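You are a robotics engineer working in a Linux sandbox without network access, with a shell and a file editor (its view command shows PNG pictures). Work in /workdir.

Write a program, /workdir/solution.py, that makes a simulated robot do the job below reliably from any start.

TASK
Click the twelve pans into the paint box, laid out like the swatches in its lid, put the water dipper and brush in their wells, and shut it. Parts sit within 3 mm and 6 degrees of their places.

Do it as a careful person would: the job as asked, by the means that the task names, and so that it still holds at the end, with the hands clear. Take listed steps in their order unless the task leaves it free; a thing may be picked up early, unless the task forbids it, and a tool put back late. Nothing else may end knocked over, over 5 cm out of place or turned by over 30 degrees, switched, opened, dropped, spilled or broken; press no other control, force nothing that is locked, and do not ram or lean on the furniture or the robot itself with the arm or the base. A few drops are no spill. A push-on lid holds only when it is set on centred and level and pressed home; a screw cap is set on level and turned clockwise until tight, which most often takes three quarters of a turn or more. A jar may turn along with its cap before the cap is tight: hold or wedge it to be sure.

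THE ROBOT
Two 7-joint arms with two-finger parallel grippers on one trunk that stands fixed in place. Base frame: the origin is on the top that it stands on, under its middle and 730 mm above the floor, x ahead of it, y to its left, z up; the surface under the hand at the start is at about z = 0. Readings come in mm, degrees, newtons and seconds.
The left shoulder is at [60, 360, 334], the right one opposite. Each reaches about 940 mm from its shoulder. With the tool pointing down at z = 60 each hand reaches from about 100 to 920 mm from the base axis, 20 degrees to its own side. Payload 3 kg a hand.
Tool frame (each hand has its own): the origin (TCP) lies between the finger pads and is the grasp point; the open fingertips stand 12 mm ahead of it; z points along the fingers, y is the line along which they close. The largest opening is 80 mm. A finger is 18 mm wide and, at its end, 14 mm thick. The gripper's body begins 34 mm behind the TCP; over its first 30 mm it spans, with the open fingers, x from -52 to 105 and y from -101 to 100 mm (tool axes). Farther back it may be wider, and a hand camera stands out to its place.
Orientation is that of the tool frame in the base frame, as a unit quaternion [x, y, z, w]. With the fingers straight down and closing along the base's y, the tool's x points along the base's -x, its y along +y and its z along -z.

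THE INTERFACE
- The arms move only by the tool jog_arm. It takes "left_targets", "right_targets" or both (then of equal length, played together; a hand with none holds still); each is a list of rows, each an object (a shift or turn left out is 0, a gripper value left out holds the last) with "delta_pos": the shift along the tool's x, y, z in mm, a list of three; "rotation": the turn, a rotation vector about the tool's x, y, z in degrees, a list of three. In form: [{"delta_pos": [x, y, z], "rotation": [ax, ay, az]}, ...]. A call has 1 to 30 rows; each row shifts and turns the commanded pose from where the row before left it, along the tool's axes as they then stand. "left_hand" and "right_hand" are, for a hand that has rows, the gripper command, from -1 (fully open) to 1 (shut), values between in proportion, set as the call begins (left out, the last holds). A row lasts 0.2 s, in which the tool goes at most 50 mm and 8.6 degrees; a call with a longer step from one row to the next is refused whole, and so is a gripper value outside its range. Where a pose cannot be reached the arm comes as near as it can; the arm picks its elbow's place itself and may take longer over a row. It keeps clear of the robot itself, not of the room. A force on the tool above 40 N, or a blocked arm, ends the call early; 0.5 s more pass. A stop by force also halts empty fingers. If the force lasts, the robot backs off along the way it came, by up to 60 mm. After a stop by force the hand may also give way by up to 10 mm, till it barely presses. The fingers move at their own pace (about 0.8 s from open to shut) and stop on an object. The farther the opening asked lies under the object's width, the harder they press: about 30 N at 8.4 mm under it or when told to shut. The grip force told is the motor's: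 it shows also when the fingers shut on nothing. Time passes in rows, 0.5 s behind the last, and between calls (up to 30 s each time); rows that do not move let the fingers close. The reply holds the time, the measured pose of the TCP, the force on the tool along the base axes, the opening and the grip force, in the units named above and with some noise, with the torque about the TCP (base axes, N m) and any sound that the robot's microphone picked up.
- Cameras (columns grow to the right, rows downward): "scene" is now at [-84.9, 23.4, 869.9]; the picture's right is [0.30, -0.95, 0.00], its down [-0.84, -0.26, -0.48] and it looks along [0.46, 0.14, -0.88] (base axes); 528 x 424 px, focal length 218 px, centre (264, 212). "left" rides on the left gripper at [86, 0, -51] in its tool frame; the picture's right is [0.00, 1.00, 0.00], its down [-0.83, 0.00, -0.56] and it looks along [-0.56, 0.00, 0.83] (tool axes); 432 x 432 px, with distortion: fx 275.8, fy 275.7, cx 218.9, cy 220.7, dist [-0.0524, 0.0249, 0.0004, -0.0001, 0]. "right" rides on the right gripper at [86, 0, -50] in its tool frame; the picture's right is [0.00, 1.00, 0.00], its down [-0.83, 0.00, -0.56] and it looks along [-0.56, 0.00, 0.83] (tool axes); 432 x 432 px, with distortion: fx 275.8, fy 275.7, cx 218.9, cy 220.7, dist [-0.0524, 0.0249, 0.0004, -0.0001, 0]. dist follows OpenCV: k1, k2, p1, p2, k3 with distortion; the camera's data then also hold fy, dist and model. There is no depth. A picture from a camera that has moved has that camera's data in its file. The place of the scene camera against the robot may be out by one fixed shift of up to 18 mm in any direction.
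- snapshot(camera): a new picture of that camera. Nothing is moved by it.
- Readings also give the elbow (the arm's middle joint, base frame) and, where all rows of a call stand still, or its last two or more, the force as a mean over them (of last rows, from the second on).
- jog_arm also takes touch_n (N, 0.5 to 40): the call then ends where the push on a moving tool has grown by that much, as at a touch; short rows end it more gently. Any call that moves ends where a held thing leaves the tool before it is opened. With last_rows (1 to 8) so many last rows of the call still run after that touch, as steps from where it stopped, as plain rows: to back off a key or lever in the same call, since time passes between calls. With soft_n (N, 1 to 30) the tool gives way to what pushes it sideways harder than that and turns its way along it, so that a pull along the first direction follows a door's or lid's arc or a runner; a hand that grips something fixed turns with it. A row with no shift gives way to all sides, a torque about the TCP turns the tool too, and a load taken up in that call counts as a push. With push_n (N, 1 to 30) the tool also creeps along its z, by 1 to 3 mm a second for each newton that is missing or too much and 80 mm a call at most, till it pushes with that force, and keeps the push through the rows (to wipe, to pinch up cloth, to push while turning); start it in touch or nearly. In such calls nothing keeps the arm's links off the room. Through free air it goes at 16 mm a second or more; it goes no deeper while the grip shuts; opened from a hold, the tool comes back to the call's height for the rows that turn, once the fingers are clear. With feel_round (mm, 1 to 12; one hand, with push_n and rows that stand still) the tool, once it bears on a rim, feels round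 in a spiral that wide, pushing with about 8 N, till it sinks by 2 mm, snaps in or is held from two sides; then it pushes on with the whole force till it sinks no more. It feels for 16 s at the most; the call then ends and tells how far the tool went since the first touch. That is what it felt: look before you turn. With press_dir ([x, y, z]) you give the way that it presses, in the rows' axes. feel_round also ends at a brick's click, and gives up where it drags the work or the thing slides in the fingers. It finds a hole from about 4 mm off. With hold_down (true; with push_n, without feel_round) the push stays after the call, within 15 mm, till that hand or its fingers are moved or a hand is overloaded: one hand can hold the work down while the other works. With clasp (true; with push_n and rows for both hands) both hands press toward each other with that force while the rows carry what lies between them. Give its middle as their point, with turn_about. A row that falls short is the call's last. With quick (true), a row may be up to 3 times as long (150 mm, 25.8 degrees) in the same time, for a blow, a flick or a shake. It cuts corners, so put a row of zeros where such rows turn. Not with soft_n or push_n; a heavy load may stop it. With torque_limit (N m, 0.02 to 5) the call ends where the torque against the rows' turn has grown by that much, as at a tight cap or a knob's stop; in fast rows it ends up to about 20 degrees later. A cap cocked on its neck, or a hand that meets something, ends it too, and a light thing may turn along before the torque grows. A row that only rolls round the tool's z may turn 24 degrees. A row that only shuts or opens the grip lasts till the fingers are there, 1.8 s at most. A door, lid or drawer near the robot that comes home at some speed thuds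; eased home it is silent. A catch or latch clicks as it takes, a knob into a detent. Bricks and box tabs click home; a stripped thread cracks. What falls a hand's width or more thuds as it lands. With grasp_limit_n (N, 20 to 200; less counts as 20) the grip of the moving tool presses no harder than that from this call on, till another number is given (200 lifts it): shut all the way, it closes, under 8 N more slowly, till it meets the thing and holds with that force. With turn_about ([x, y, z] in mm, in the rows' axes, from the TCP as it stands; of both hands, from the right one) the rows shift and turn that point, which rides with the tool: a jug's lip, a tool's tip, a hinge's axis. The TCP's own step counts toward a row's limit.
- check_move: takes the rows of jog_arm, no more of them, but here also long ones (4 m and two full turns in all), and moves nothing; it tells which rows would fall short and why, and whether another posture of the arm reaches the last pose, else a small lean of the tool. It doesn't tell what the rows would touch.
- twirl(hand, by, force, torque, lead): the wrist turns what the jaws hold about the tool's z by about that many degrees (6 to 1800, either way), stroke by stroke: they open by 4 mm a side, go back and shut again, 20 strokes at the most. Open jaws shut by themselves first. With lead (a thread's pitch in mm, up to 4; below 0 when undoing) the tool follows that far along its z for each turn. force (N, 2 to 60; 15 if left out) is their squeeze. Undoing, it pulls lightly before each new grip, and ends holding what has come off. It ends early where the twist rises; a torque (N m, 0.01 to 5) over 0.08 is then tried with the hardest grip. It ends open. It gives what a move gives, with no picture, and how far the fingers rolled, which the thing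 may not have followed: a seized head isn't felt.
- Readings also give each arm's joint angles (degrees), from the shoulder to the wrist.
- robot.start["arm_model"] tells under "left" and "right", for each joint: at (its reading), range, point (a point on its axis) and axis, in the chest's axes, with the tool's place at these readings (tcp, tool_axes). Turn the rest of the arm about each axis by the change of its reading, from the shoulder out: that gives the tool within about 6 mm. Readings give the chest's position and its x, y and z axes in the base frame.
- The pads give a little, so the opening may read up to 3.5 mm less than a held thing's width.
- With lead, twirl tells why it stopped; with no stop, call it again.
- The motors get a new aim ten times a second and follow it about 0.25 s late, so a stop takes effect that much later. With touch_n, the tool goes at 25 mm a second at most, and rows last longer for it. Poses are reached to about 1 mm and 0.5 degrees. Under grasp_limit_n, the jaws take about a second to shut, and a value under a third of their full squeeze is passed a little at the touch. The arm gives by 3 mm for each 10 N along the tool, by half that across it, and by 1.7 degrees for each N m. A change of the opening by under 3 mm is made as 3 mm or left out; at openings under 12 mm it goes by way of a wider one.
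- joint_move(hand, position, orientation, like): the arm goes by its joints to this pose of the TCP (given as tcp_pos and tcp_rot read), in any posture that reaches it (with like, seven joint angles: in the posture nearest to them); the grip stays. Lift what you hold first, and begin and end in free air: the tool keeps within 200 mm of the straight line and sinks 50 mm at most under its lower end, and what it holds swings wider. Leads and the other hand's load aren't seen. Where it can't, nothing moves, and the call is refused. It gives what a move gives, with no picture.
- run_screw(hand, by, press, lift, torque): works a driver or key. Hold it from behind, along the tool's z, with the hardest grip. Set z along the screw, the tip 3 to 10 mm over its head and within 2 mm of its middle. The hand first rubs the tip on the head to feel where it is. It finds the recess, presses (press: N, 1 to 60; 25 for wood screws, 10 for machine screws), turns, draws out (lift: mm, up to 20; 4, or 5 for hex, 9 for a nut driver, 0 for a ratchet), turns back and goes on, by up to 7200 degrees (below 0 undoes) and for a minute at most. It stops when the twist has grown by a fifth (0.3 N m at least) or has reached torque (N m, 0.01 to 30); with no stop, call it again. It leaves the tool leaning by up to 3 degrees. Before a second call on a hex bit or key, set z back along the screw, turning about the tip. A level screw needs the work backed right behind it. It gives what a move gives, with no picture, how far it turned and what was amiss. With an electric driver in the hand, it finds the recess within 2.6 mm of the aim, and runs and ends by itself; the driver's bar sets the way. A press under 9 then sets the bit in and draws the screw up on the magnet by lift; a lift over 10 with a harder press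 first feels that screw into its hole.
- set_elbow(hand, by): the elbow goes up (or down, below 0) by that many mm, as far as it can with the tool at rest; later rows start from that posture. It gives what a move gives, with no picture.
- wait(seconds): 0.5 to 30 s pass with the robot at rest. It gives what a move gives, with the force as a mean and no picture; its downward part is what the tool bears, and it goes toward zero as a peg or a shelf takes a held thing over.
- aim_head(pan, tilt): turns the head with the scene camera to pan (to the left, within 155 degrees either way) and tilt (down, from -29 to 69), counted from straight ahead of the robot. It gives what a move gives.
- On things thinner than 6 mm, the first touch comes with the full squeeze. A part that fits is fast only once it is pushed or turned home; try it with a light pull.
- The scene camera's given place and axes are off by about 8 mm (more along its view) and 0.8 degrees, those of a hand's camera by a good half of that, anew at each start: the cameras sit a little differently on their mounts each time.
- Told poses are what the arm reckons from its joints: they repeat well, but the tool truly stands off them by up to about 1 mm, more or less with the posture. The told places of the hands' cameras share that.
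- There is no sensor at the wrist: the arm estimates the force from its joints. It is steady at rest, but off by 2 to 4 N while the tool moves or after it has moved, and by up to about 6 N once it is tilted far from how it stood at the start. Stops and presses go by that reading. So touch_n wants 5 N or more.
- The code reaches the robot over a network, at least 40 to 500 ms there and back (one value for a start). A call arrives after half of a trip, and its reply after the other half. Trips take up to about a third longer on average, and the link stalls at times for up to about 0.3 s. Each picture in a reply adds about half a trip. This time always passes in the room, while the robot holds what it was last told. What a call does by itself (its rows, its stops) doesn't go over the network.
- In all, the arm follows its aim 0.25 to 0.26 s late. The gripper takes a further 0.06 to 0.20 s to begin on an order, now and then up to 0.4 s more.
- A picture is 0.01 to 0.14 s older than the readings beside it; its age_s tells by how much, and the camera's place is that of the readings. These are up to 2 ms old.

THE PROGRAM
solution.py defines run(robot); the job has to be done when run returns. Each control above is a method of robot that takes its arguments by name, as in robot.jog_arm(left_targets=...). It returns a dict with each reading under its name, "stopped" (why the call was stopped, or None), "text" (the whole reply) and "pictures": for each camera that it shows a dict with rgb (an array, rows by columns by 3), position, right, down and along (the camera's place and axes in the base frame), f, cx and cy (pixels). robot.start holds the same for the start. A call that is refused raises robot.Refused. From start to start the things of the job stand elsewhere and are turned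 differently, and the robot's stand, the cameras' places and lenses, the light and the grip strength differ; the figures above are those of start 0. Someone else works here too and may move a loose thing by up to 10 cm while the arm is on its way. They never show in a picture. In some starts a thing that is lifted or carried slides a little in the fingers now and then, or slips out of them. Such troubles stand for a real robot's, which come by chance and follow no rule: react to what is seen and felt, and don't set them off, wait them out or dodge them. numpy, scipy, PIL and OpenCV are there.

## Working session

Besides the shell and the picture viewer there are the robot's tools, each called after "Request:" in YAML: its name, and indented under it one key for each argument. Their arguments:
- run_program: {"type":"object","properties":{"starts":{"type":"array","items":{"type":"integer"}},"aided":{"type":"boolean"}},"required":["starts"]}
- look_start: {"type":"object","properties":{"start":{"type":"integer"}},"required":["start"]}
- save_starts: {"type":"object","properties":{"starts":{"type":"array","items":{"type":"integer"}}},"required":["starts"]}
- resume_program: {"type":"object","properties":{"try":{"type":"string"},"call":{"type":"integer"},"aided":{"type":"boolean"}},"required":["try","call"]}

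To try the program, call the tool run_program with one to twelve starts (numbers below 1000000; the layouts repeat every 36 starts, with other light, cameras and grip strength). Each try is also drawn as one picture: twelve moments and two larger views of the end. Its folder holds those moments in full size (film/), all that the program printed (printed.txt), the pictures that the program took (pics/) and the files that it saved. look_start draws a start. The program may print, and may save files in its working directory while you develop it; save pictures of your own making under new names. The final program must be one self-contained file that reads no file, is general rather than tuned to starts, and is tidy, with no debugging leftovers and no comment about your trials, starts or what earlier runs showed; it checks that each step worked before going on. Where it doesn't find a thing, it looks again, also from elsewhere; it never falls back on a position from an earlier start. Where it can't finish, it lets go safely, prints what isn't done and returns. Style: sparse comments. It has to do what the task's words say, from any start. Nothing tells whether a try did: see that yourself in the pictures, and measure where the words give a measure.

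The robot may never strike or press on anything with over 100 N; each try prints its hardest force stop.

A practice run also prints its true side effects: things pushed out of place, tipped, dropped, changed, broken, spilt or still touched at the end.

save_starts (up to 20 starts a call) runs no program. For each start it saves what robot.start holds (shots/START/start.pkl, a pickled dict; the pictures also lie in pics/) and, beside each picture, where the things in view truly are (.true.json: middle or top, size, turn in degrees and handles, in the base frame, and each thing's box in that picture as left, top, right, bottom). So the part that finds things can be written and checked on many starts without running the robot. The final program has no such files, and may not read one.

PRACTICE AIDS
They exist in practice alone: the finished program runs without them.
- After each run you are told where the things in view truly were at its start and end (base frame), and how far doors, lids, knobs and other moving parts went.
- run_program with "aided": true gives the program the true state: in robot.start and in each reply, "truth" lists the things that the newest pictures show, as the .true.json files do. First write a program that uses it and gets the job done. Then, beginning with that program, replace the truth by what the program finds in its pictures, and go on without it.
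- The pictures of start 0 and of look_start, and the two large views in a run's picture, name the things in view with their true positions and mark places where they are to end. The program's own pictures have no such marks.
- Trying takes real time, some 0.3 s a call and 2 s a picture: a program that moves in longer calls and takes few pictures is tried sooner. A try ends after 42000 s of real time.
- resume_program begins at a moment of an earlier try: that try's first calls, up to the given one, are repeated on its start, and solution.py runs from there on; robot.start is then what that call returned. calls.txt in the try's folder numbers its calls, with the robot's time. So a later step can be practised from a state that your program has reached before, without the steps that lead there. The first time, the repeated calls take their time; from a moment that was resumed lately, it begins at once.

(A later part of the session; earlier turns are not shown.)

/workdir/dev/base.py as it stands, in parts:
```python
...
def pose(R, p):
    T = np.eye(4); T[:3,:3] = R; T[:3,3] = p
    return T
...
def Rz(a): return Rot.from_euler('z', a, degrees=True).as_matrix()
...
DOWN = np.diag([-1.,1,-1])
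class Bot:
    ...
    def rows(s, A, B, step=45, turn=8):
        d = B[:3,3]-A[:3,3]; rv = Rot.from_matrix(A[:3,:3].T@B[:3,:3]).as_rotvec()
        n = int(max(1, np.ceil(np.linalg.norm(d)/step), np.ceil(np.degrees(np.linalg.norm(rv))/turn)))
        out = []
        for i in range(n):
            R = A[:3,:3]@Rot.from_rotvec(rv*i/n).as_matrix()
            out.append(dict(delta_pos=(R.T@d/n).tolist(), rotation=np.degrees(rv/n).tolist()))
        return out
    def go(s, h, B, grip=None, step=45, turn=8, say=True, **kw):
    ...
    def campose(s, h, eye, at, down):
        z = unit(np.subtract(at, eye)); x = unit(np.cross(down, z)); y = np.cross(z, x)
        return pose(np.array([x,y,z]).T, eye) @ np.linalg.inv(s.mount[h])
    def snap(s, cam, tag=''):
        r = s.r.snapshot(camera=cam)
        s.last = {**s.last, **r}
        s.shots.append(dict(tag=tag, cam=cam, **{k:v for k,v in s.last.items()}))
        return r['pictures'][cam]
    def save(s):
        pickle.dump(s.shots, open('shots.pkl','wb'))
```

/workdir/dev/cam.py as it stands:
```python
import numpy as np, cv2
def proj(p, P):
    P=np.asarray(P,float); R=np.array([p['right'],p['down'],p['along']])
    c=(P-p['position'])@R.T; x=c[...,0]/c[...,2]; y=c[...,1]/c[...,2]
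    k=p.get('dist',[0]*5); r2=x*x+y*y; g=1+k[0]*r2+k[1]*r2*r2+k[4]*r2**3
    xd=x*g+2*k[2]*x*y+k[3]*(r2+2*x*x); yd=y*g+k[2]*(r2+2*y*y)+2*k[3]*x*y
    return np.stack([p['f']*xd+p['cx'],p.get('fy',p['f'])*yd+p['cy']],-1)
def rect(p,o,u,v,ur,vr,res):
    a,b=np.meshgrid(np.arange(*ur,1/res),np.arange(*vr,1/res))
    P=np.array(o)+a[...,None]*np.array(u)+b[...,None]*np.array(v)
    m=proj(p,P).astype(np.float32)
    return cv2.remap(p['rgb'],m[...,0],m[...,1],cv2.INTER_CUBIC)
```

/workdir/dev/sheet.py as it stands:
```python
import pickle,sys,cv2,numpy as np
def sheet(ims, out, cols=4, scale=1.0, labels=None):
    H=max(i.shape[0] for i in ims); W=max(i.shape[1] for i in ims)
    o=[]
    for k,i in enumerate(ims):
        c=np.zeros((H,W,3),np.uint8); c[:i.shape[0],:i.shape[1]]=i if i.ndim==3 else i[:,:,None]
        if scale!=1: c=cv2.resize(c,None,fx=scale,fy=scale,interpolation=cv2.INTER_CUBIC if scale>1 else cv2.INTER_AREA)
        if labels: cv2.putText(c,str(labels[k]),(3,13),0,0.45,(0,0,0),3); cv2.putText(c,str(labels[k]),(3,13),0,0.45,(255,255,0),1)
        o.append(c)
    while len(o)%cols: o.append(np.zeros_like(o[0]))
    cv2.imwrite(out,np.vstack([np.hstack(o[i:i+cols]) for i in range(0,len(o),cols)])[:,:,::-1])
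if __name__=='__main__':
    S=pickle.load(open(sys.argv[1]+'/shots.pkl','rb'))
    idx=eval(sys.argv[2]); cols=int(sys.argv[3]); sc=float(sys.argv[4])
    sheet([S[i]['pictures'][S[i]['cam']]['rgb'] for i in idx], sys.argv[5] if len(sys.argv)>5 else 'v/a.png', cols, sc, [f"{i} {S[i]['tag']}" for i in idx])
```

View /workdir/v/a.png

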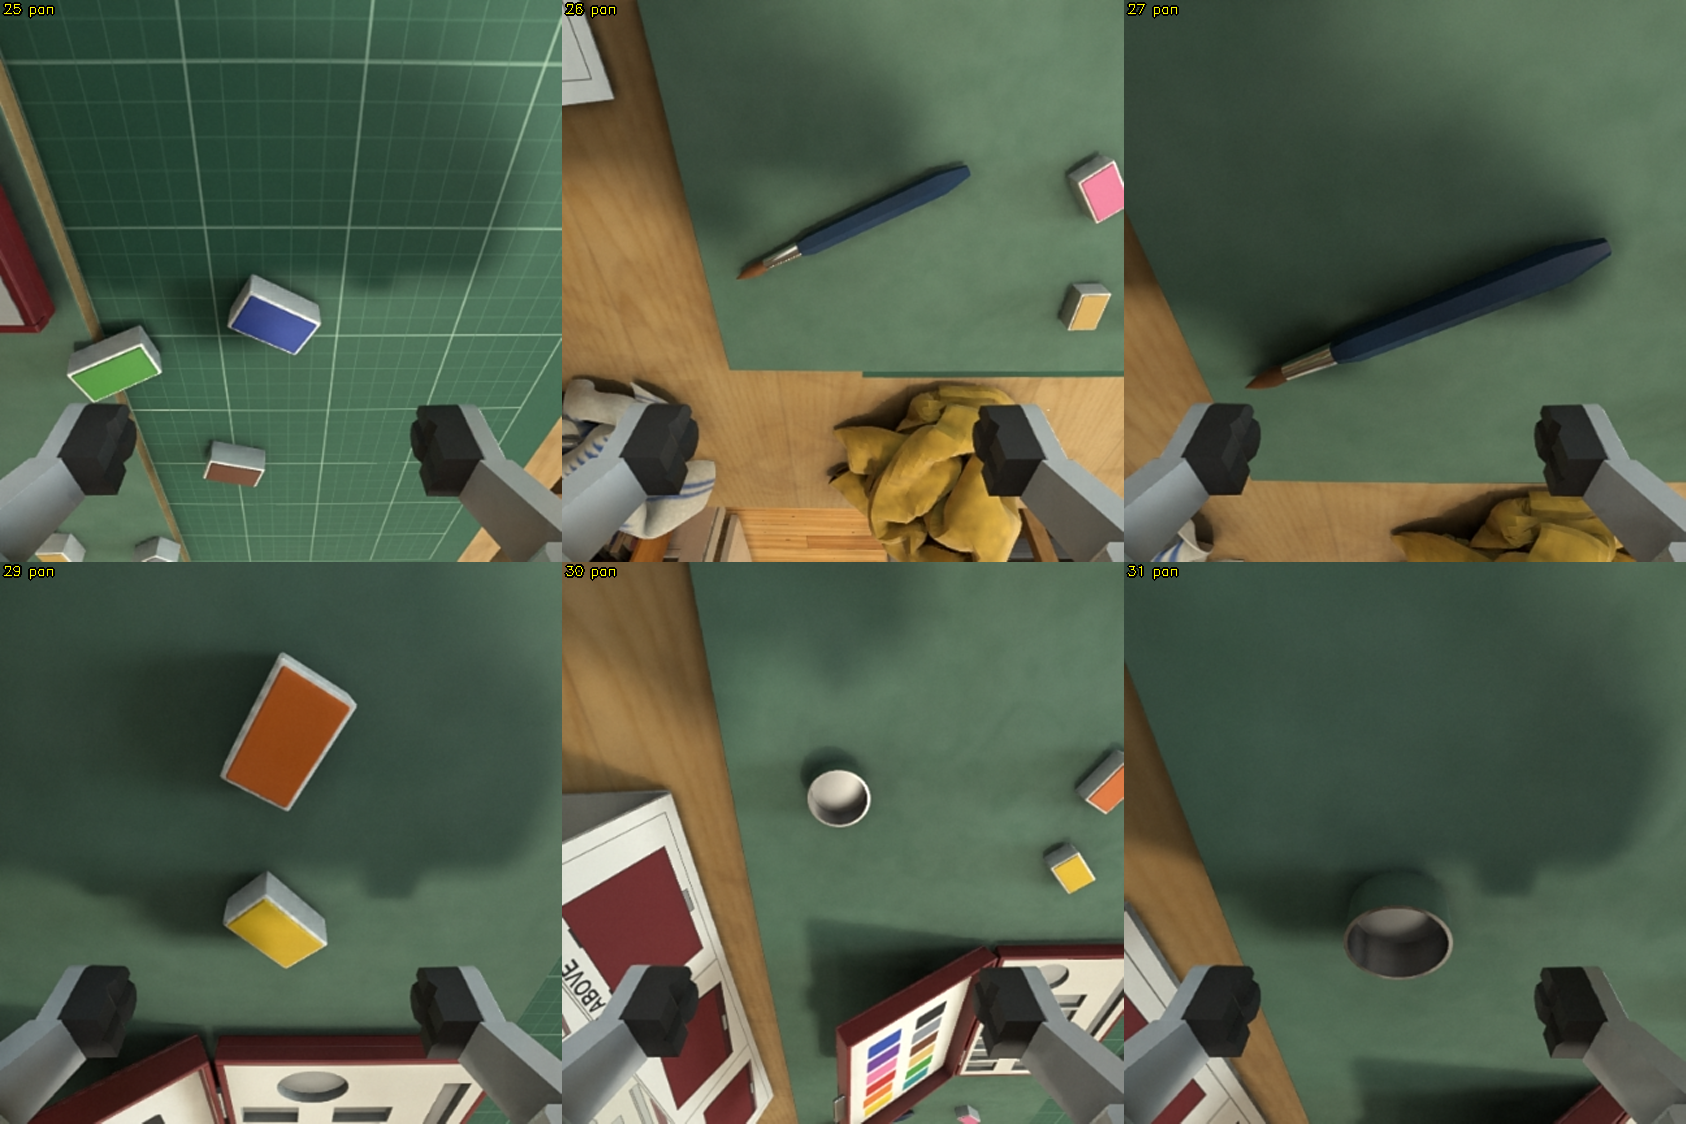

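View /workdir/v/b.png

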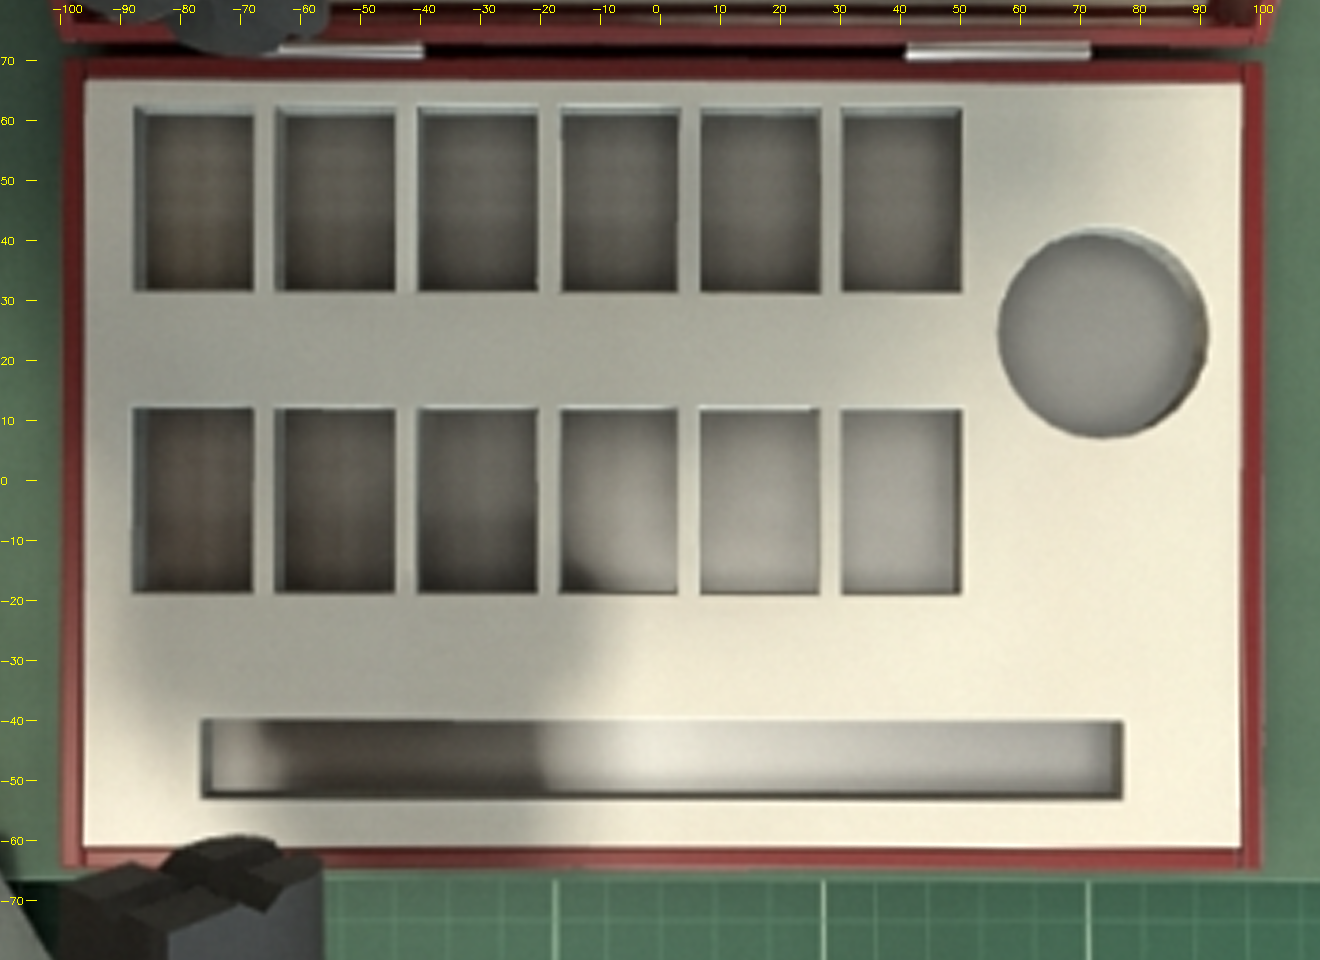

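```bash
cd /workdir; cat dev/base.py > solution.py; cat >> solution.py <<'E'
def run(robot):
    b = Bot(robot)
    def jog(rows, **kw):
        b.last = robot.jog_arm(left_targets=rows, **kw)
        T=b.T('left')
        print(rows[0], len(rows), kw, 't',b.last['t'], b.last['left_tcp_pos'], np.round(Rot.from_matrix(T[:3,:3]@DOWN.T).as_rotvec(degrees=True),2), b.last['left_opening'], b.last['left_wrist_force'], b.last['left_joint angles'])
    try:
        b.go('right', pose(DOWN,[450,-260,450]))
        b.go('left', pose(DOWN,[500,250,300]))
        for eye in ([500,-20,370],[500,20,300]):
            b.go('right', b.campose('right',eye,[500,250,340],[0,0,1])); b.snap('right','hand')
        b.go('left', pose(Rz(-90)@DOWN,[500,250,300])); b.snap('right','hand')
        b.go('right', b.campose('right',[500,-20,370],[500,250,340],[0,0,1])); b.snap('right','hand')
        b.go('left', pose(Rz(90)@DOWN,[500,250,300])); b.snap('right','hand')
        b.go('left', pose(Rz(90)@DOWN,[500,250,300]),grip=0.25); robot.wait(seconds=1); b.snap('right','hand')
        b.go('right', pose(DOWN,[450,-360,450]))
        b.go('left', pose(DOWN,[500,100,150]))
        for i in range(3): jog([{}])
        for i in range(6): jog([dict(delta_pos=[0.3,0,0])])
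        for i in range(6): jog([dict(delta_pos=[-0.3,0,0])])
        for i in range(6): jog([dict(delta_pos=[0,0.3,0])])
        for i in range(6): jog([dict(delta_pos=[0,-0.3,0])])
        for i in range(6): jog([dict(delta_pos=[0,0,3])]*2)
        for i in range(3): jog([dict(rotation=[0,0,0.5])])
        for g in (0,0.1,0.2,0.5,1): jog([{}],left_hand=g)
        b.go('left', b.campose('left',[300,100,200],[0,0,60],[0,-1,0]),grip=-1); b.snap('left','post')
        b.go('left', b.campose('left',[100,200,300],[0,0,100],[0,-1,0])); b.snap('left','post')
        for tilt in (69,):
            b.last=robot.aim_head(pan=10,tilt=tilt); b.snap('scene','scene')
        b.go('left', pose(DOWN,[400,100,150]))
        for P in ([900,100,20],[64,57,20],[56,134,20]):
            r=robot.check_move(left_targets=[dict(delta_pos=(DOWN.T@(np.array(P)-b.T('left')[:3,3])).tolist())])
            print({k:v for k,v in r.items() if k!='truth'})
    finally:
        b.save()
E
```

```text
(no output)
```

Request:
run_program:
  starts: [1]

```text
start 1: the program ran to its end; ended at 69 s after 68 calls; force stops 0; side effects: none; picture: runs/006_start1/film.png
truly, at the start (base frame, mm): paint box middle [450.0, 100.0, 15.0], turned -180.0 degrees; water dipper middle [214.0, -91.0, 17.0], turned -175.0 degrees; watercolor brush middle [706.0, -66.0, 14.0], turned -63.0 degrees; yellow paint pan middle [270.0, 62.0, 15.0], turned 132.0 degrees; orange paint pan middle [208.0, 65.0, 15.0], turned 60.0 degrees; red paint pan middle [115.0, 235.0, 7.0], turned 46.0 degrees; pink paint pan middle [681.0, 74.0, 15.0], turned 130.0 degrees; purple paint pan middle [64.0, 57.0, 13.0], turned -106.0 degrees; blue paint pan middle [554.0, 249.0, 7.0], turned -30.0 degrees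; teal paint pan middle [115.0, 101.0, 15.0], turned -157.0 degrees; green paint pan middle [575.0, 184.0, 12.0], turned -167.0 degrees; beige paint pan middle [761.0, 96.0, 15.0], turned 93.0 degrees; brown paint pan middle [660.0, 226.0, 7.0], turned 162.0 degrees; gray paint pan middle [767.0, 161.0, 15.0], turned -139.0 degrees; black paint pan middle [404.0, 243.0, 7.0], turned 100.0 degrees; paint box lid middle [450.0, -35.0, 46.0], turned to 150.0 degrees (shut 0.0, open 150.0)
truly, at the end (base frame, mm): paint box middle [450.0, 100.0, 15.0], turned -180.0 degrees; water dipper middle [214.0, -91.0, 17.0], turned -175.0 degrees; watercolor brush middle [706.0, -66.0, 14.0], turned -63.0 degrees; pink paint pan middle [681.0, 74.0, 15.0], turned 130.0 degrees; purple paint pan middle [64.0, 57.0, 13.0], turned -106.0 degrees; teal paint pan middle [115.0, 101.0, 15.0], turned -157.0 degrees; beige paint pan middle [761.0, 96.0, 15.0], turned 93.0 degrees; gray paint pan middle [767.0, 161.0, 15.0], turned -139.0 degrees; black paint pan middle [404.0, 243.0, 7.0], turned 100.0 degrees; paint box lid middle [450.0, -35.0, 46.0], turned to 150.0 degrees (shut 0.0, open 150.0); green project board middle [450.0, 10.0, 4.0], turned -180.0 degrees; paint box leaflet middle [423.0, -272.0, 133.0], turned -177.0 degrees
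truly, parts that move: paint box lid turns from 0 (shut) to 150 (open) degrees: 150 at the start, 150 to 150 on the way, 150 at the end
.9, 21.8, 135.5, -11.0, 30.8, 38.3]
{'delta_pos': [0, 0, 3]} 2 {} t 50.8 [499.8, 100.6, 119.8] [ 0.   -0.23 -0.11] 30.4 [-0.3, -0.5, 0.3] [8.1, 15.8, 21.4, 135.4, -11.7, 30.1, 38.8]
{'delta_pos': [0, 0, 3]} 2 {} t 51.8 [499.7, 101.0, 114.4] [ 0.   -0.34 -0.11] 30.4 [-0.8, -0.4, 0.5] [8.4, 16.6, 21.0, 135.4, -12.3, 29.4, 39.2]
{'rotation': [0, 0, 0.5]} 1 {} t 52.5 [499.7, 100.9, 114.5] [ 0.   -0.34 -0.57] 30.4 [-0.8, -0.2, 0.5] [8.3, 16.6, 21.1, 135.4, -12.3, 29.4, 38.7]
{'rotation': [0, 0, 0.5]} 1 {} t 53.3 [499.7, 100.9, 114.4] [ 0.   -0.34 -1.15] 30.4 [-0.7, -0.1, 0.5] [8.2, 16.6, 21.2, 135.4, -12.4, 29.4, 38.3]
{'rotation': [0, 0, 0.5]} 1 {} t 54.0 [499.7, 100.9, 114.4] [ 0.   -0.34 -1.6 ] 30.4 [-0.6, -0.1, 0.7] [8.1, 16.6, 21.2, 135.4, -12.4, 29.4, 37.8]
{} 1 {'left_hand': 0} t 55.0 [499.7, 100.9, 114.3] [ 0.   -0.34 -1.6 ] 40.7 [-0.6, -0.1, 0.7] [8.1, 16.6, 21.2, 135.4, -12.4, 29.4, 37.8]
{} 1 {'left_hand': 0.1} t 55.9 [499.6, 100.9, 114.2] [ 0.   -0.34 -1.6 ] 36.5 [-0.6, -0.2, 0.7] [8.1, 16.6, 21.2, 135.4, -12.5, 29.4, 37.8]
{} 1 {'left_hand': 0.2} t 56.8 [499.6, 100.9, 114.2] [ 0.   -0.34 -1.6 ] 32.7 [-0.5, -0.2, 0.7] [8.1, 16.6, 21.2, 135.4, -12.5, 29.4, 37.8]
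{} 1 {'left_hand': 0.5} t 57.8 [499.6, 100.9, 114.1] [ 0.   -0.23 -1.6 ] 20.5 [-0.5, -0.1, 0.7] [8.1, 16.6, 21.2, 135.4, -12.5, 29.4, 37.8]
{} 1 {'left_hand': 1} t 58.9 [499.6, 100.9, 114.1] [ 0.   -0.23 -1.6 ] 0.0 [-0.6, -0.2, 0.7] [8.1, 16.6, 21.2, 135.4, -12.5, 29.4, 37.8]
t62.5 left [231.7, 31.4, 169.1] err [-0.3  0.5 -0.2] 0.4 F[1.0, 1.3, 0.0] o80.2 g0.1 st=None [] ["left joints allow a turn about the tool's z of: [210.0, -180.0]"]
t64.4 left [81.7, 104.3, 266.4] err [-0.3 -1.6  0.4] 0.8 F[-0.2, -0.1, -0.3] o80.2 g0.1 st=None [] ["left joints allow a turn about the tool's z of: [170.0, -190.0]"]
t68.8 left [400.0, 100.3, 148.8] err [ 0.   0.3 -1.2] 0.6 F[-1.4, -0.7, -0.2] o80.2 g0.1 st=None [] ["left joints allow a turn about the tool's z of: [290.0, -10.0]"]
{'stopped': None, 'text': 'left hand would fall short: row 1 (row 1: the arm is stretched; short by 86.0 mm and 0.0 degrees; no clear posture reaches the last pose from here)', 'left hand would fall short': 'row 1 (row 1: the arm is stretched; short by 86.0 mm and 0.0 degrees; no clear posture reaches the last pose from here)', 'pictures': {}}
{'stopped': None, 'text': 'every row is in reach', 'every row is in reach': '', 'pictures': {}}
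{'stopped': None, 'text': 'every row is in reach', 'every row is in reach': '', 'pictures': {}}
```

```bash
cd /workdir; grep '^{' runs/006_start1/printed.txt | head -33 | sed "s/{'delta_pos': //" | cut -c1-90; python3 dev/sheet.py runs/006_start1 "range(9)" 3 1.15 v/a.png
```

```text
{} 1 {} t 26.7 [499.7, 100.6, 149.8] [ 0.   -0.34 -0.11] 30.4 [-0.2, -0.1, 0.1] [6.9, 11.6
{} 1 {} t 27.5 [499.6, 100.6, 149.8] [ 0.   -0.34 -0.11] 30.4 [-0.3, -0.1, 0.1] [6.9, 11.6
{} 1 {} t 28.2 [499.6, 100.6, 149.8] [ 0.   -0.34 -0.11] 30.4 [-0.3, -0.2, 0.2] [6.9, 11.6
[0.3, 0, 0]} 1 {} t 28.9 [499.6, 100.6, 149.8] [ 0.   -0.34 -0.11] 30.4 [-0.3, -0.1, 0.1] 
[0.3, 0, 0]} 1 {} t 29.7 [499.6, 100.6, 149.8] [ 0.   -0.34 -0.11] 30.4 [-0.3, -0.1, 0.1] 
[0.3, 0, 0]} 1 {} t 30.4 [499.6, 100.6, 149.8] [ 0.   -0.34 -0.11] 30.4 [-0.3, -0.1, 0.1] 
[0.3, 0, 0]} 1 {} t 31.2 [498.3, 100.5, 150.0] [ 0.   -0.34 -0.11] 30.4 [-0.4, -0.1, 0.3] 
[0.3, 0, 0]} 1 {} t 31.9 [498.4, 100.6, 150.0] [ 0.   -0.34 -0.11] 30.4 [-0.4, -0.1, 0.3] 
[0.3, 0, 0]} 1 {} t 32.7 [498.3, 100.6, 150.0] [ 0.   -0.34 -0.11] 30.4 [-0.4, -0.1, 0.3] 
[-0.3, 0, 0]} 1 {} t 33.4 [498.3, 100.6, 150.0] [ 0.   -0.34 -0.11] 30.4 [-0.4, -0.1, 0.3]
[-0.3, 0, 0]} 1 {} t 34.2 [498.4, 100.6, 150.0] [ 0.   -0.34 -0.11] 30.4 [-0.4, -0.1, 0.3]
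[-0.3, 0, 0]} 1 {} t 34.9 [498.4, 100.6, 150.0] [ 0.   -0.34 -0.11] 30.4 [-0.4, -0.1, 0.3]
[-0.3, 0, 0]} 1 {} t 35.7 [499.2, 100.4, 149.8] [ 0.   -0.34 -0.11] 30.4 [-0.5, 0.0, 0.7] 
[-0.3, 0, 0]} 1 {} t 36.4 [499.1, 100.4, 149.8] [ 0.   -0.34 -0.11] 30.4 [-0.5, 0.0, 0.7] 
[-0.3, 0, 0]} 1 {} t 37.1 [499.2, 100.4, 149.8] [ 0.   -0.34 -0.11] 30.4 [-0.5, 0.0, 0.7] 
[0, 0.3, 0]} 1 {} t 37.9 [499.4, 101.4, 149.8] [ 0.   -0.34 -0.11] 30.4 [-0.8, -0.1, 0.7] 
[0, 0.3, 0]} 1 {} t 38.6 [499.4, 101.3, 149.9] [ 0.   -0.34 -0.11] 30.4 [-0.9, -0.1, 0.7] 
[0, 0.3, 0]} 1 {} t 39.4 [499.4, 101.4, 149.9] [ 0.   -0.34 -0.11] 30.4 [-0.9, -0.2, 0.6] 
[0, 0.3, 0]} 1 {} t 40.1 [499.4, 101.4, 149.9] [ 0.   -0.34 -0.11] 30.4 [-0.8, -0.2, 0.7] 
[0, 0.3, 0]} 1 {} t 40.9 [499.3, 102.5, 149.7] [ 0.   -0.34 -0.11] 30.4 [-1.0, -0.4, 0.6] 
[0, 0.3, 0]} 1 {} t 41.6 [499.3, 102.4, 149.8] [ 0.   -0.34 -0.11] 30.4 [-0.9, -0.4, 0.6] 
[0, -0.3, 0]} 1 {} t 42.4 [499.3, 102.4, 149.7] [ 0.   -0.34 -0.11] 30.4 [-1.0, -0.3, 0.5]
[0, -0.3, 0]} 1 {} t 43.1 [499.3, 102.4, 149.7] [ 0.   -0.34 -0.11] 30.4 [-1.0, -0.3, 0.5]
[0, -0.3, 0]} 1 {} t 43.9 [499.4, 101.6, 149.5] [ 0.   -0.34 -0.11] 30.4 [-1.1, 0.0, 0.8] 
[0, -0.3, 0]} 1 {} t 44.6 [499.5, 101.8, 149.6] [ 0.   -0.34 -0.11] 30.4 [-1.0, -0.2, 0.9]
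[0, -0.3, 0]} 1 {} t 45.4 [499.6, 100.9, 149.9] [ 0.   -0.34 -0.11] 30.4 [-1.3, -0.2, 0.9]
[0, -0.3, 0]} 1 {} t 46.1 [499.6, 101.0, 149.9] [ 0.   -0.34 -0.11] 30.4 [-1.3, -0.2, 0.9]
[0, 0, 3]} 2 {} t 47.0 [499.3, 101.0, 143.6] [ 0.   -0.23 -0.11] 30.4 [-0.9, -0.9, 0.3] [7
[0, 0, 3]} 2 {} t 48.0 [499.6, 101.0, 137.6] [ 0.   -0.34 -0.11] 30.4 [-0.1, -0.5, 0.7] [7
[0, 0, 3]} 2 {} t 48.9 [499.6, 101.0, 132.1] [ 0.   -0.23 -0.11] 30.4 [-0.2, -0.5, 0.8] [7
[0, 0, 3]} 2 {} t 49.9 [499.7, 100.7, 126.0] [ 0.   -0.34 -0.11] 30.4 [-0.1, -0.5, 0.4] [7
[0, 0, 3]} 2 {} t 50.8 [499.8, 100.6, 119.8] [ 0.   -0.23 -0.11] 30.4 [-0.3, -0.5, 0.3] [8
[0, 0, 3]} 2 {} t 51.8 [499.7, 101.0, 114.4] [ 0.   -0.34 -0.11] 30.4 [-0.8, -0.4, 0.5] [8
```

View /workdir/v/a.png

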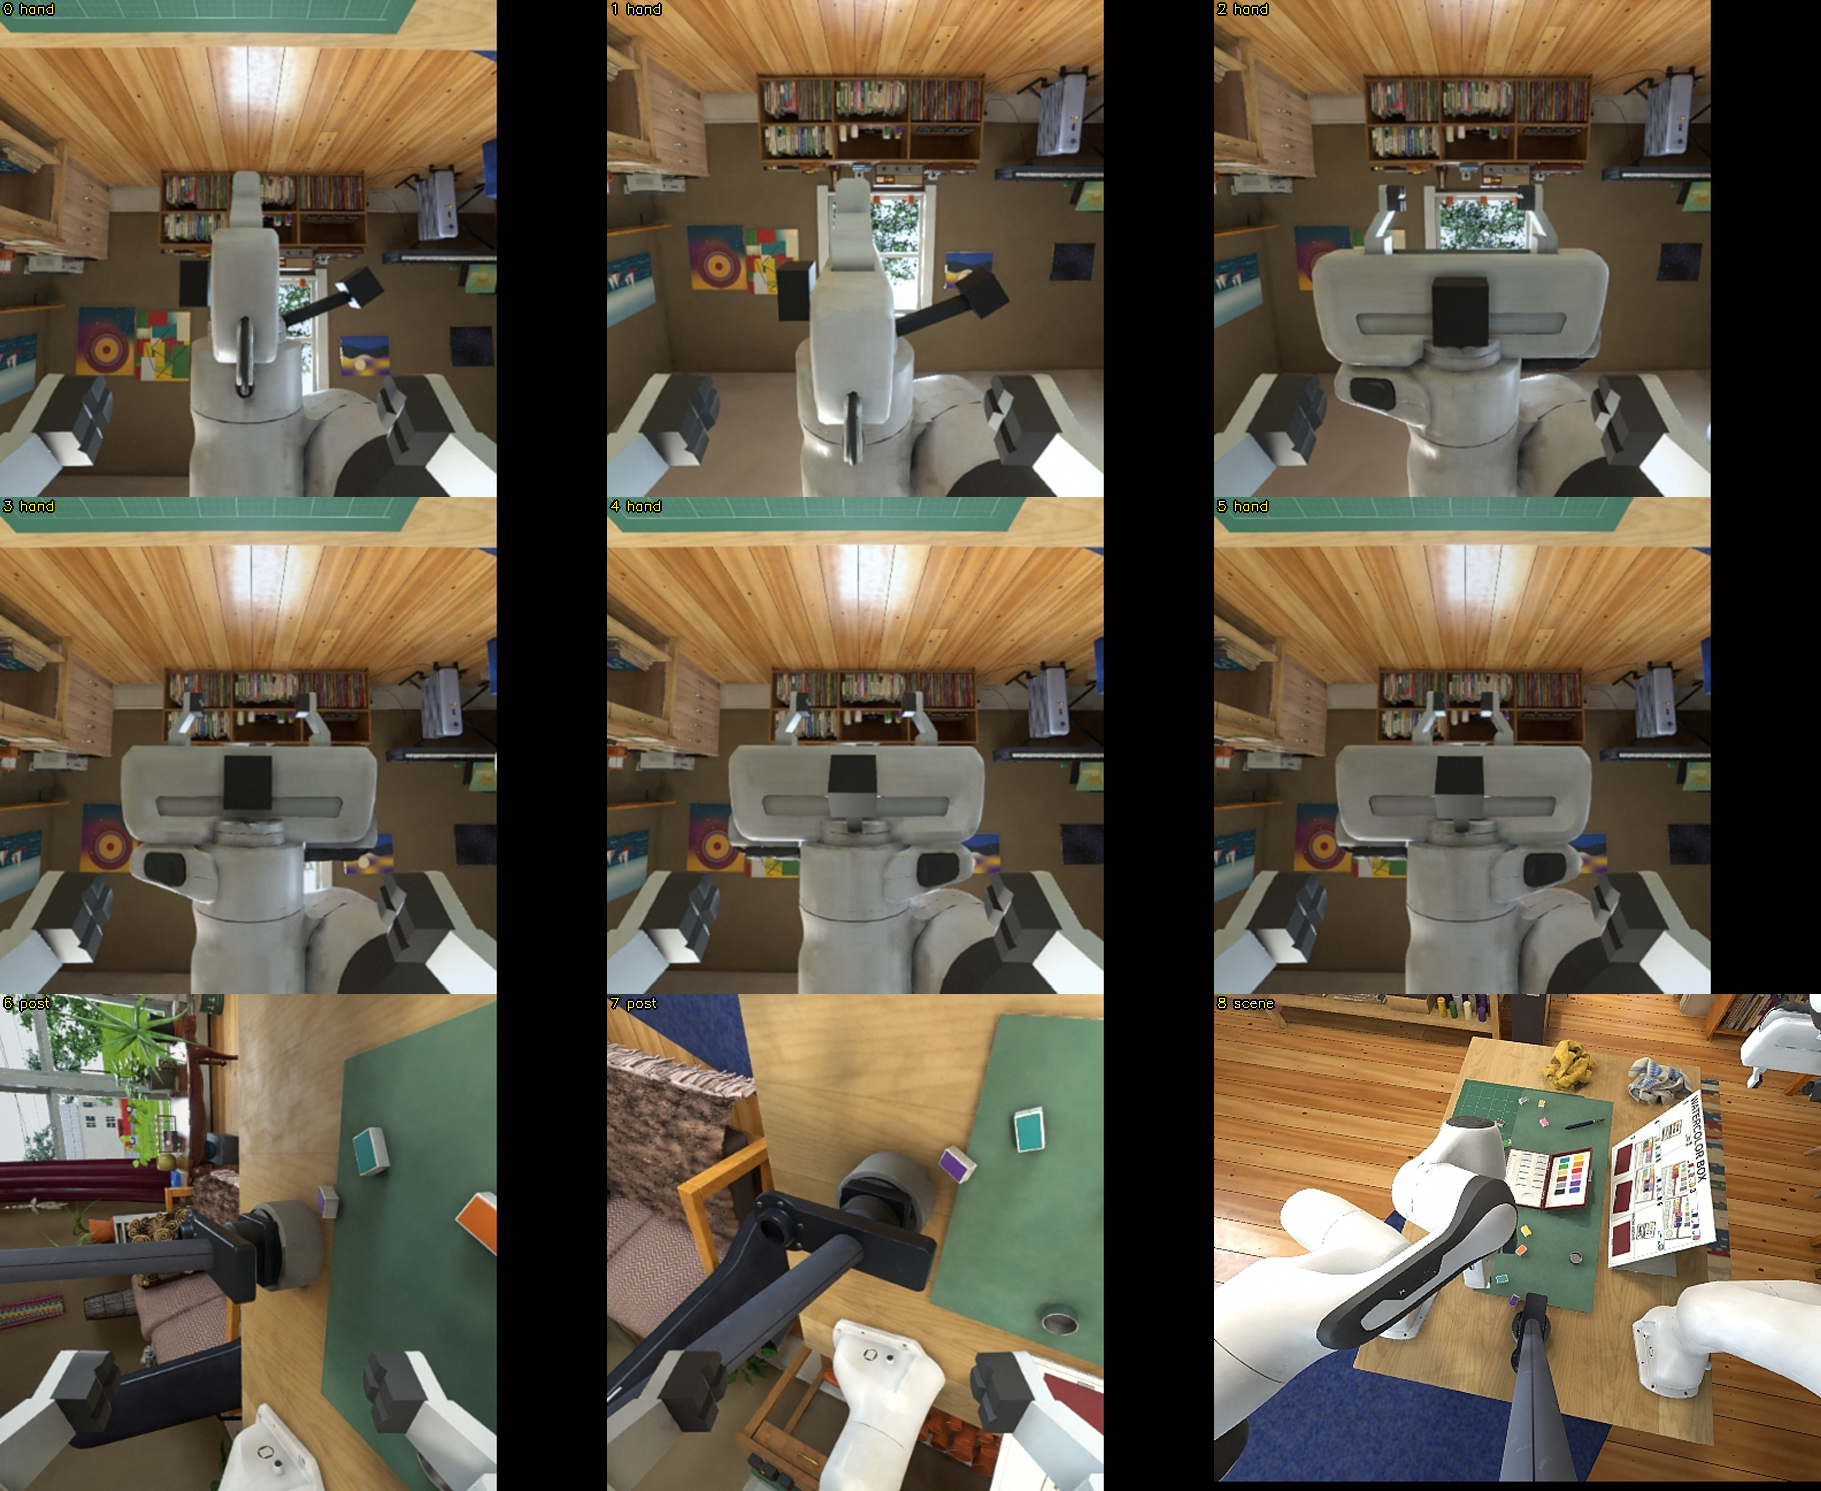

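```bash
cd /workdir; cat > dev/geo.py <<'E'
import sys; sys.path.insert(0,'dev')
from cam import *; from base import *; from sheet import sheet
from scipy.optimize import least_squares
from scipy.ndimage import map_coordinates, gaussian_filter
S=pickle.load(open(sys.argv[1]+'/shots.pkl','rb')); idx=eval(sys.argv[2])
def exp(v): return pose(Rot.from_rotvec(v[3:],degrees=True).as_matrix(),v[:3])
names=dict(x0=-78,pitch=23.6,y0=44,y1=-6,w=20,l=31,dx=73.5,dy=22,dr=17.5,gx=0,gy=-49,gl=154,gw=13.5,iy=64,rimz=0,depth=4.5,gdepth=4.5,ddepth=4.5,bias=0,ix=96.5)
def model(g):
    P=[];N=[];K=[]
    def rect_(cx,cy,w,l,z,k,step=4):
        for s in (-1,1):
            for t in np.linspace(-l/2+2.5,l/2-2.5,int(round(names_l(l)/step))): P.append([cx+s*w/2,cy+t,z]);N.append([s,0,0]);K.append(k)
            for t in np.linspace(-w/2+2.5,w/2-2.5,int(round(names_l(w)/step))): P.append([cx+t,cy+s*l/2,z]);N.append([0,s,0]);K.append(k)
    for k,f in ((0,0),(2,1)):
        for i in range(6):
            for y in (g['y0'],g['y1']): rect_(g['x0']+i*g['pitch'],y,g['w'],g['l'],-f*g['depth'],k)
        rect_(g['gx'],g['gy'],g['gl'],g['gw'],-f*g['gdepth'],k)
        for a in np.radians(np.arange(0,360,12)): P.append([g['dx']+g['dr']*np.cos(a),g['dy']+g['dr']*np.sin(a),-f*g['ddepth']]);N.append([np.cos(a),np.sin(a),0]);K.append(k)
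    rect_(0,0,2*g['ix'],2*g['iy'],g['rimz'],1)
    return np.array(P),np.array(N,float),np.array(K)
def names_l(l): return min([13,20,31,128,154,193],key=lambda v:abs(v-l))
def camof(p,X):
    T=pose(np.array([p['right'],p['down'],p['along']]).T,p['position'])@X
    return {**p,'position':T[:3,3],'right':T[:3,0],'down':T[:3,1],'along':T[:3,2]}
tb=[t for t in S[idx[0]]['truth'] if t['name']=='paint box'][0]
B0=pose(Rz(tb['yaw']),np.add(tb['centre'],[0,0,7]))
pics=[S[i]['pictures'][S[i]['cam']] for i in idx]
G=[gaussian_filter(p['rgb'].astype(float)@[.3,.6,.1],0.5) for p in pics]
n=len(pics)
x=np.r_[np.zeros(12),list(names.values()),np.zeros(6*n)]; x0=x.copy(); ng=len(names)
def unpack(x): return B0@exp(x[:6]),exp(x[6:12]),dict(zip(names,x[12:12+ng]))
for it,L in enumerate((12,8,4,3,2,2,1.5,1.5)):
    B,X,g=unpack(x); P,N,K=model(g); obs=[]; vis=[]
    for j,(p,im) in enumerate(zip(pics,G)):
        c=camof(p,X@exp(x[12+ng+6*j:][:6])); W=P@B[:3,:3].T+B[:3,3]; Nw=N@B[:3,:3].T; Tw=np.cross(B[:3,2],Nw)
        u=proj(c,W); t=proj(c,W+Tw*.5)-u; t/=np.linalg.norm(t,axis=1)[:,None]; nn=np.c_[t[:,1],-t[:,0]]
        nn*=np.sign(((proj(c,W+Nw*.5)-u)*nn).sum(1))[:,None]
        side=((c['position']-W)*Nw).sum(1)
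        wall=np.abs(((proj(c,W+[0,0,4.5])-u)*nn).sum(1))
        ok=(u.min(1)>5)&(u.max(1)<426)&~((u[:,1]>300)&((u[:,0]<115)|(u[:,0]>305)))&((W-c['position'])@c['along']>20)
        ok&=np.where(K==0,side>0,np.where(K==2,(side<0)&(wall>4)&(it>3),True))
        if it<2: ok&=K==1
        s=np.arange(-L-1,L+1.01,.25)
        q=u[:,None,None]+s[None,:,None,None]*nn[:,None,None]+np.array([-2,-1,0,1,2])[None,None,:,None]*t[:,None,None]
        pr=map_coordinates(im,[q[...,1],q[...,0]],order=3,mode='nearest').mean(2)
        d=(pr[:,4:]-pr[:,:-4]); ss=s[2:-2]
        d=np.where((K==1)[:,None],-d,np.where((K==2)[:,None],np.abs(d),d))
        k=d.argmax(1); ok&=(k>0)&(k<len(ss)-1); k=np.clip(k,1,len(ss)-2); r=np.arange(len(k))
        a,b_,c_=d[r,k-1],d[r,k],d[r,k+1]; off=ss[k]+.25*.5*(a-c_)/(a-2*b_+c_-1e-9); ok&=b_>5
        obs.append((ok,(u+off[:,None]*nn)[ok],nn[ok]))
        v=cv2.resize(p['rgb'],None,fx=2,fy=2)
        for a in u[ok]: cv2.circle(v,tuple(np.round((a+.5)*2-.5).astype(int)),1,(0,0,255),-1)
        vis.append(v)
    def res(x,split=False):
        B,X,g=unpack(x); P,N,K=model(g); W=P@B[:3,:3].T+B[:3,3]
        r=[((proj(camof(p,X@exp(x[12+ng+6*j:][:6])),W[ok])-q)*nn).sum(1)+g['bias']*np.array([1,-1,0])[K[ok]] for j,(p,(ok,q,nn)) in enumerate(zip(pics,obs))]
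        if split: return r
        return np.r_[np.concatenate(r),(x-x0)[12:12+ng]*(100 if it<3 else .01),x[12+ng:]*np.tile([1,1,1,5,5,5],n)*(100 if it<5 else 1.0)]
    x=least_squares(res,x,loss='soft_l1',f_scale=.3,max_nfev=12).x
    print(it,[ (len(r),round(float(np.median(np.abs(r))),2)) for r in res(x,True)])
np.set_printoptions(precision=2,suppress=True)
print('box',x[:6],'X',x[6:12]); print({k:round(float(v),2) for k,v in unpack(x)[2].items()}); print(x[12+ng:].reshape(-1,6))
T=pose(Rot.from_quat(S[idx[0]]['left_tcp_rot']).as_matrix(),S[idx[0]]['left_tcp_pos']); p=pics[0]
M=np.linalg.inv(T)@pose(np.array([p['right'],p['down'],p['along']]).T,p['position'])@exp(x[6:12]); print(M[:3,3],Rot.from_matrix(M[:3,:3]).as_euler('xyz',degrees=True))
E
time python3 dev/geo.py runs/005_start1 "[8,9,10,11,12,13,14,15,16,20,22,23]"
```

```text
0 [(143, 1.42), (144, 0.23), (72, 0.2), (86, 0.28), (137, 0.3), (89, 0.22), (90, 0.15), (92, 0.4), (80, 1.68), (132, 0.73), (49, 0.97), (34, 2.22)]
1 [(144, 0.22), (134, 0.15), (72, 0.19), (85, 0.2), (138, 0.27), (89, 0.22), (91, 0.25), (91, 0.29), (79, 1.42), (130, 0.57), (48, 0.48), (32, 0.46)]
2 [(264, 0.3), (293, 0.21), (163, 0.14), (239, 0.14), (311, 0.2), (221, 0.13), (214, 0.25), (242, 0.2), (191, 0.21), (337, 0.17), (107, 0.23), (54, 0.41)]
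3 [(263, 0.31), (294, 0.14), (163, 0.17), (239, 0.16), (311, 0.14), (222, 0.12), (222, 0.16), (245, 0.11), (190, 0.11), (337, 0.16), (108, 0.16), (55, 0.26)]
4 [(263, 0.24), (294, 0.16), (198, 0.17), (295, 0.15), (425, 0.14), (315, 0.14), (307, 0.15), (339, 0.11), (204, 0.14), (362, 0.14), (113, 0.17), (70, 0.21)]Traceback (most recent call last):
  File "/workdir/dev/geo.py", line 59, in <module>
    x=least_squares(res,x,loss='soft_l1',f_scale=.3,max_nfev=12).x
      ~~~~~~~~~~~~~^^^^^^^^^^^^^^^^^^^^^^^^^^^^^^^^^^^^^^^^^^^^^
    return func(*args, **kwargs)
    result = trf(vector_fun.fun, vector_fun.jac, x0, f0, J0, lb, ub, ftol, xtol,
                 gtol, max_nfev, x_scale, loss_function, tr_solver,
                 tr_options.copy(), verbose, callback=callback_wrapped)
    return trf_no_bounds(
        fun, jac, x0, f0, J0, ftol, xtol, gtol, max_nfev, x_scale,
        loss_function, tr_solver, tr_options, verbose, callback=callback)
    f_new = fun(x_new)
    self._update_fun()
    ~~~~~~~~~~~~~~~~^^
    self.f = self.fun_wrapped(xp_copy(self.x))
             ~~~~~~~~~~~~~~~~^^^^^^^^^^^^^^^^^
    return np.atleast_1d(self.fun(x))
                         ~~~~~~~~^^^
    return self.f(x, *self.args, **self.kwargs)
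           ~~~~~~^^^^^^^^^^^^^^^^^^^^^^^^^^^^^^
  File "/workdir/dev/geo.py", line 56, in res
    r=[((proj(camof(p,X@exp(x[12+ng+6*j:][:6])),W[ok])-q)*nn).sum(1)+g['bias']*np.array([1,-1,0])[K[ok]] for j,(p,(ok,q,nn)) in enumerate(zip(pics,obs))]
                                                ~^^^^
IndexError: boolean index did not match indexed array along axis 0; size of axis is 868 but size of corresponding boolean axis is 1008

real	0m11.733s
user	0m15.592s
sys	0m0.204s
```

```bash
cd /workdir; sed -i 's/(100 if it<3 else .01)/(100 if it<3 else .3)/; s/max_nfev=12/max_nfev=12,bounds=(x0-np.r_[[99]*12,[2.5]*ng,[9]*6*n],x0+np.r_[[99]*12,[2.5]*ng,[9]*6*n])/; s/\[13,20,31,128,154,193\]/[12,21,31,128,154,193]/' dev/geo.py; time python3 dev/geo.py runs/005_start1 "[8,9,10,11,12,13,14,15,16,20,22,23]" | tail -17
```

```text
6 [(265, 0.1), (294, 0.11), (198, 0.12), (295, 0.11), (427, 0.08), (310, 0.11), (303, 0.12), (339, 0.1), (204, 0.07), (359, 0.09), (113, 0.09), (75, 0.05)]
7 [(265, 0.1), (294, 0.11), (198, 0.12), (295, 0.11), (427, 0.08), (310, 0.11), (302, 0.11), (339, 0.1), (204, 0.07), (359, 0.09), (113, 0.09), (75, 0.05)]
box [ 0.04 -0.19  0.02  0.05  0.    0.03] X [ 2.61  0.96  0.74  0.13  0.04 -0.17]
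{'x0': -77.88, 'pitch': 23.47, 'y0': 44.01, 'y1': -5.98, 'w': 20.15, 'l': 31.25, 'dx': 72.9, 'dy': 21.95, 'dr': 17.51, 'gx': -0.82, 'gy': -48.97, 'gl': 154.6, 'gw': 13.24, 'iy': 63.43, 'rimz': 0.06, 'depth': 4.62, 'gdepth': 4.38, 'ddepth': 4.47, 'bias': -0.08, 'ix': 95.81}
[[-0.15 -0.01  0.04 -0.06  0.04  0.01]
 [ 0.12  0.08  0.03  0.07  0.01 -0.02]
 [-0.06  0.16  0.05  0.09 -0.01  0.02]
 [ 0.15 -0.33 -0.08 -0.01 -0.08  0.02]
 [ 0.11  0.16 -0.04 -0.08  0.   -0.06]
 [-0.16 -0.14  0.01 -0.02  0.   -0.01]
 [-0.09 -0.14  0.09  0.05  0.02 -0.01]
 [ 0.07 -0.11  0.08 -0.03 -0.01  0.01]
 [ 0.03  0.12 -0.01 -0.   -0.04  0.01]
 [ 0.04  0.   -0.02  0.02  0.04 -0.  ]
 [ 0.11  0.08 -0.11 -0.    0.   -0.  ]
 [-0.22  0.04 -0.05 -0.01 -0.01  0.02]]
[ 86.68   3.33 -50.48] [-34.03   0.02  89.87]
real	0m19.349s
user	0m25.958s
sys	0m0.133s
```

```bash
cd /workdir; python3 - <<'E'
import sys; sys.path.insert(0,'dev')
from cam import *; from base import *; from sheet import sheet
S=pickle.load(open('runs/005_start1/shots.pkl','rb'))
def exp(v): return pose(Rot.from_rotvec(v[3:],degrees=True).as_matrix(),v[:3])
X=exp([2.61,0.96,0.74,0.13,0.04,-0.17])
def camof(p,X):
    T=pose(np.array([p['right'],p['down'],p['along']]).T,p['position'])@X
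    return {**p,'position':T[:3,3],'right':T[:3,0],'down':T[:3,1],'along':T[:3,2]}
P=lambda i: camof(S[i]['pictures']['left'],X)
ims=[]
for i,c,yaw in ((29,[208,65,21],60),(21,[404,243,13.3],100),(29,[270,62,21],132),(31,[214,-91,25],0)):
    R=Rz(yaw); ims.append(rect(P(i),c,R[:,0],-R[:,1],(-22,22),(-22,22),10))
ims.append(cv2.resize(P(21)['rgb'][40:150,25:135],None,fx=4,fy=4,interpolation=cv2.INTER_CUBIC))
ims.append(cv2.resize(P(29)['rgb'][220:330,160:270],None,fx=4,fy=4,interpolation=cv2.INTER_CUBIC))
ims.append(cv2.resize(P(15)['rgb'][20:130,322:432],None,fx=4,fy=4,interpolation=cv2.INTER_CUBIC))
ims.append(cv2.resize(P(17)['rgb'][290:400,300:410],None,fx=4,fy=4,interpolation=cv2.INTER_CUBIC))
sheet(ims,'v/a.png',4)
R=Rz(-63)
sheet([rect(P(i),[706,-66,13.5],R[:,0],-R[:,1],(-85,85),(-15,15),10) for i in (26,27)],'v/b.png',1)
E
```

```text
(no output)
```

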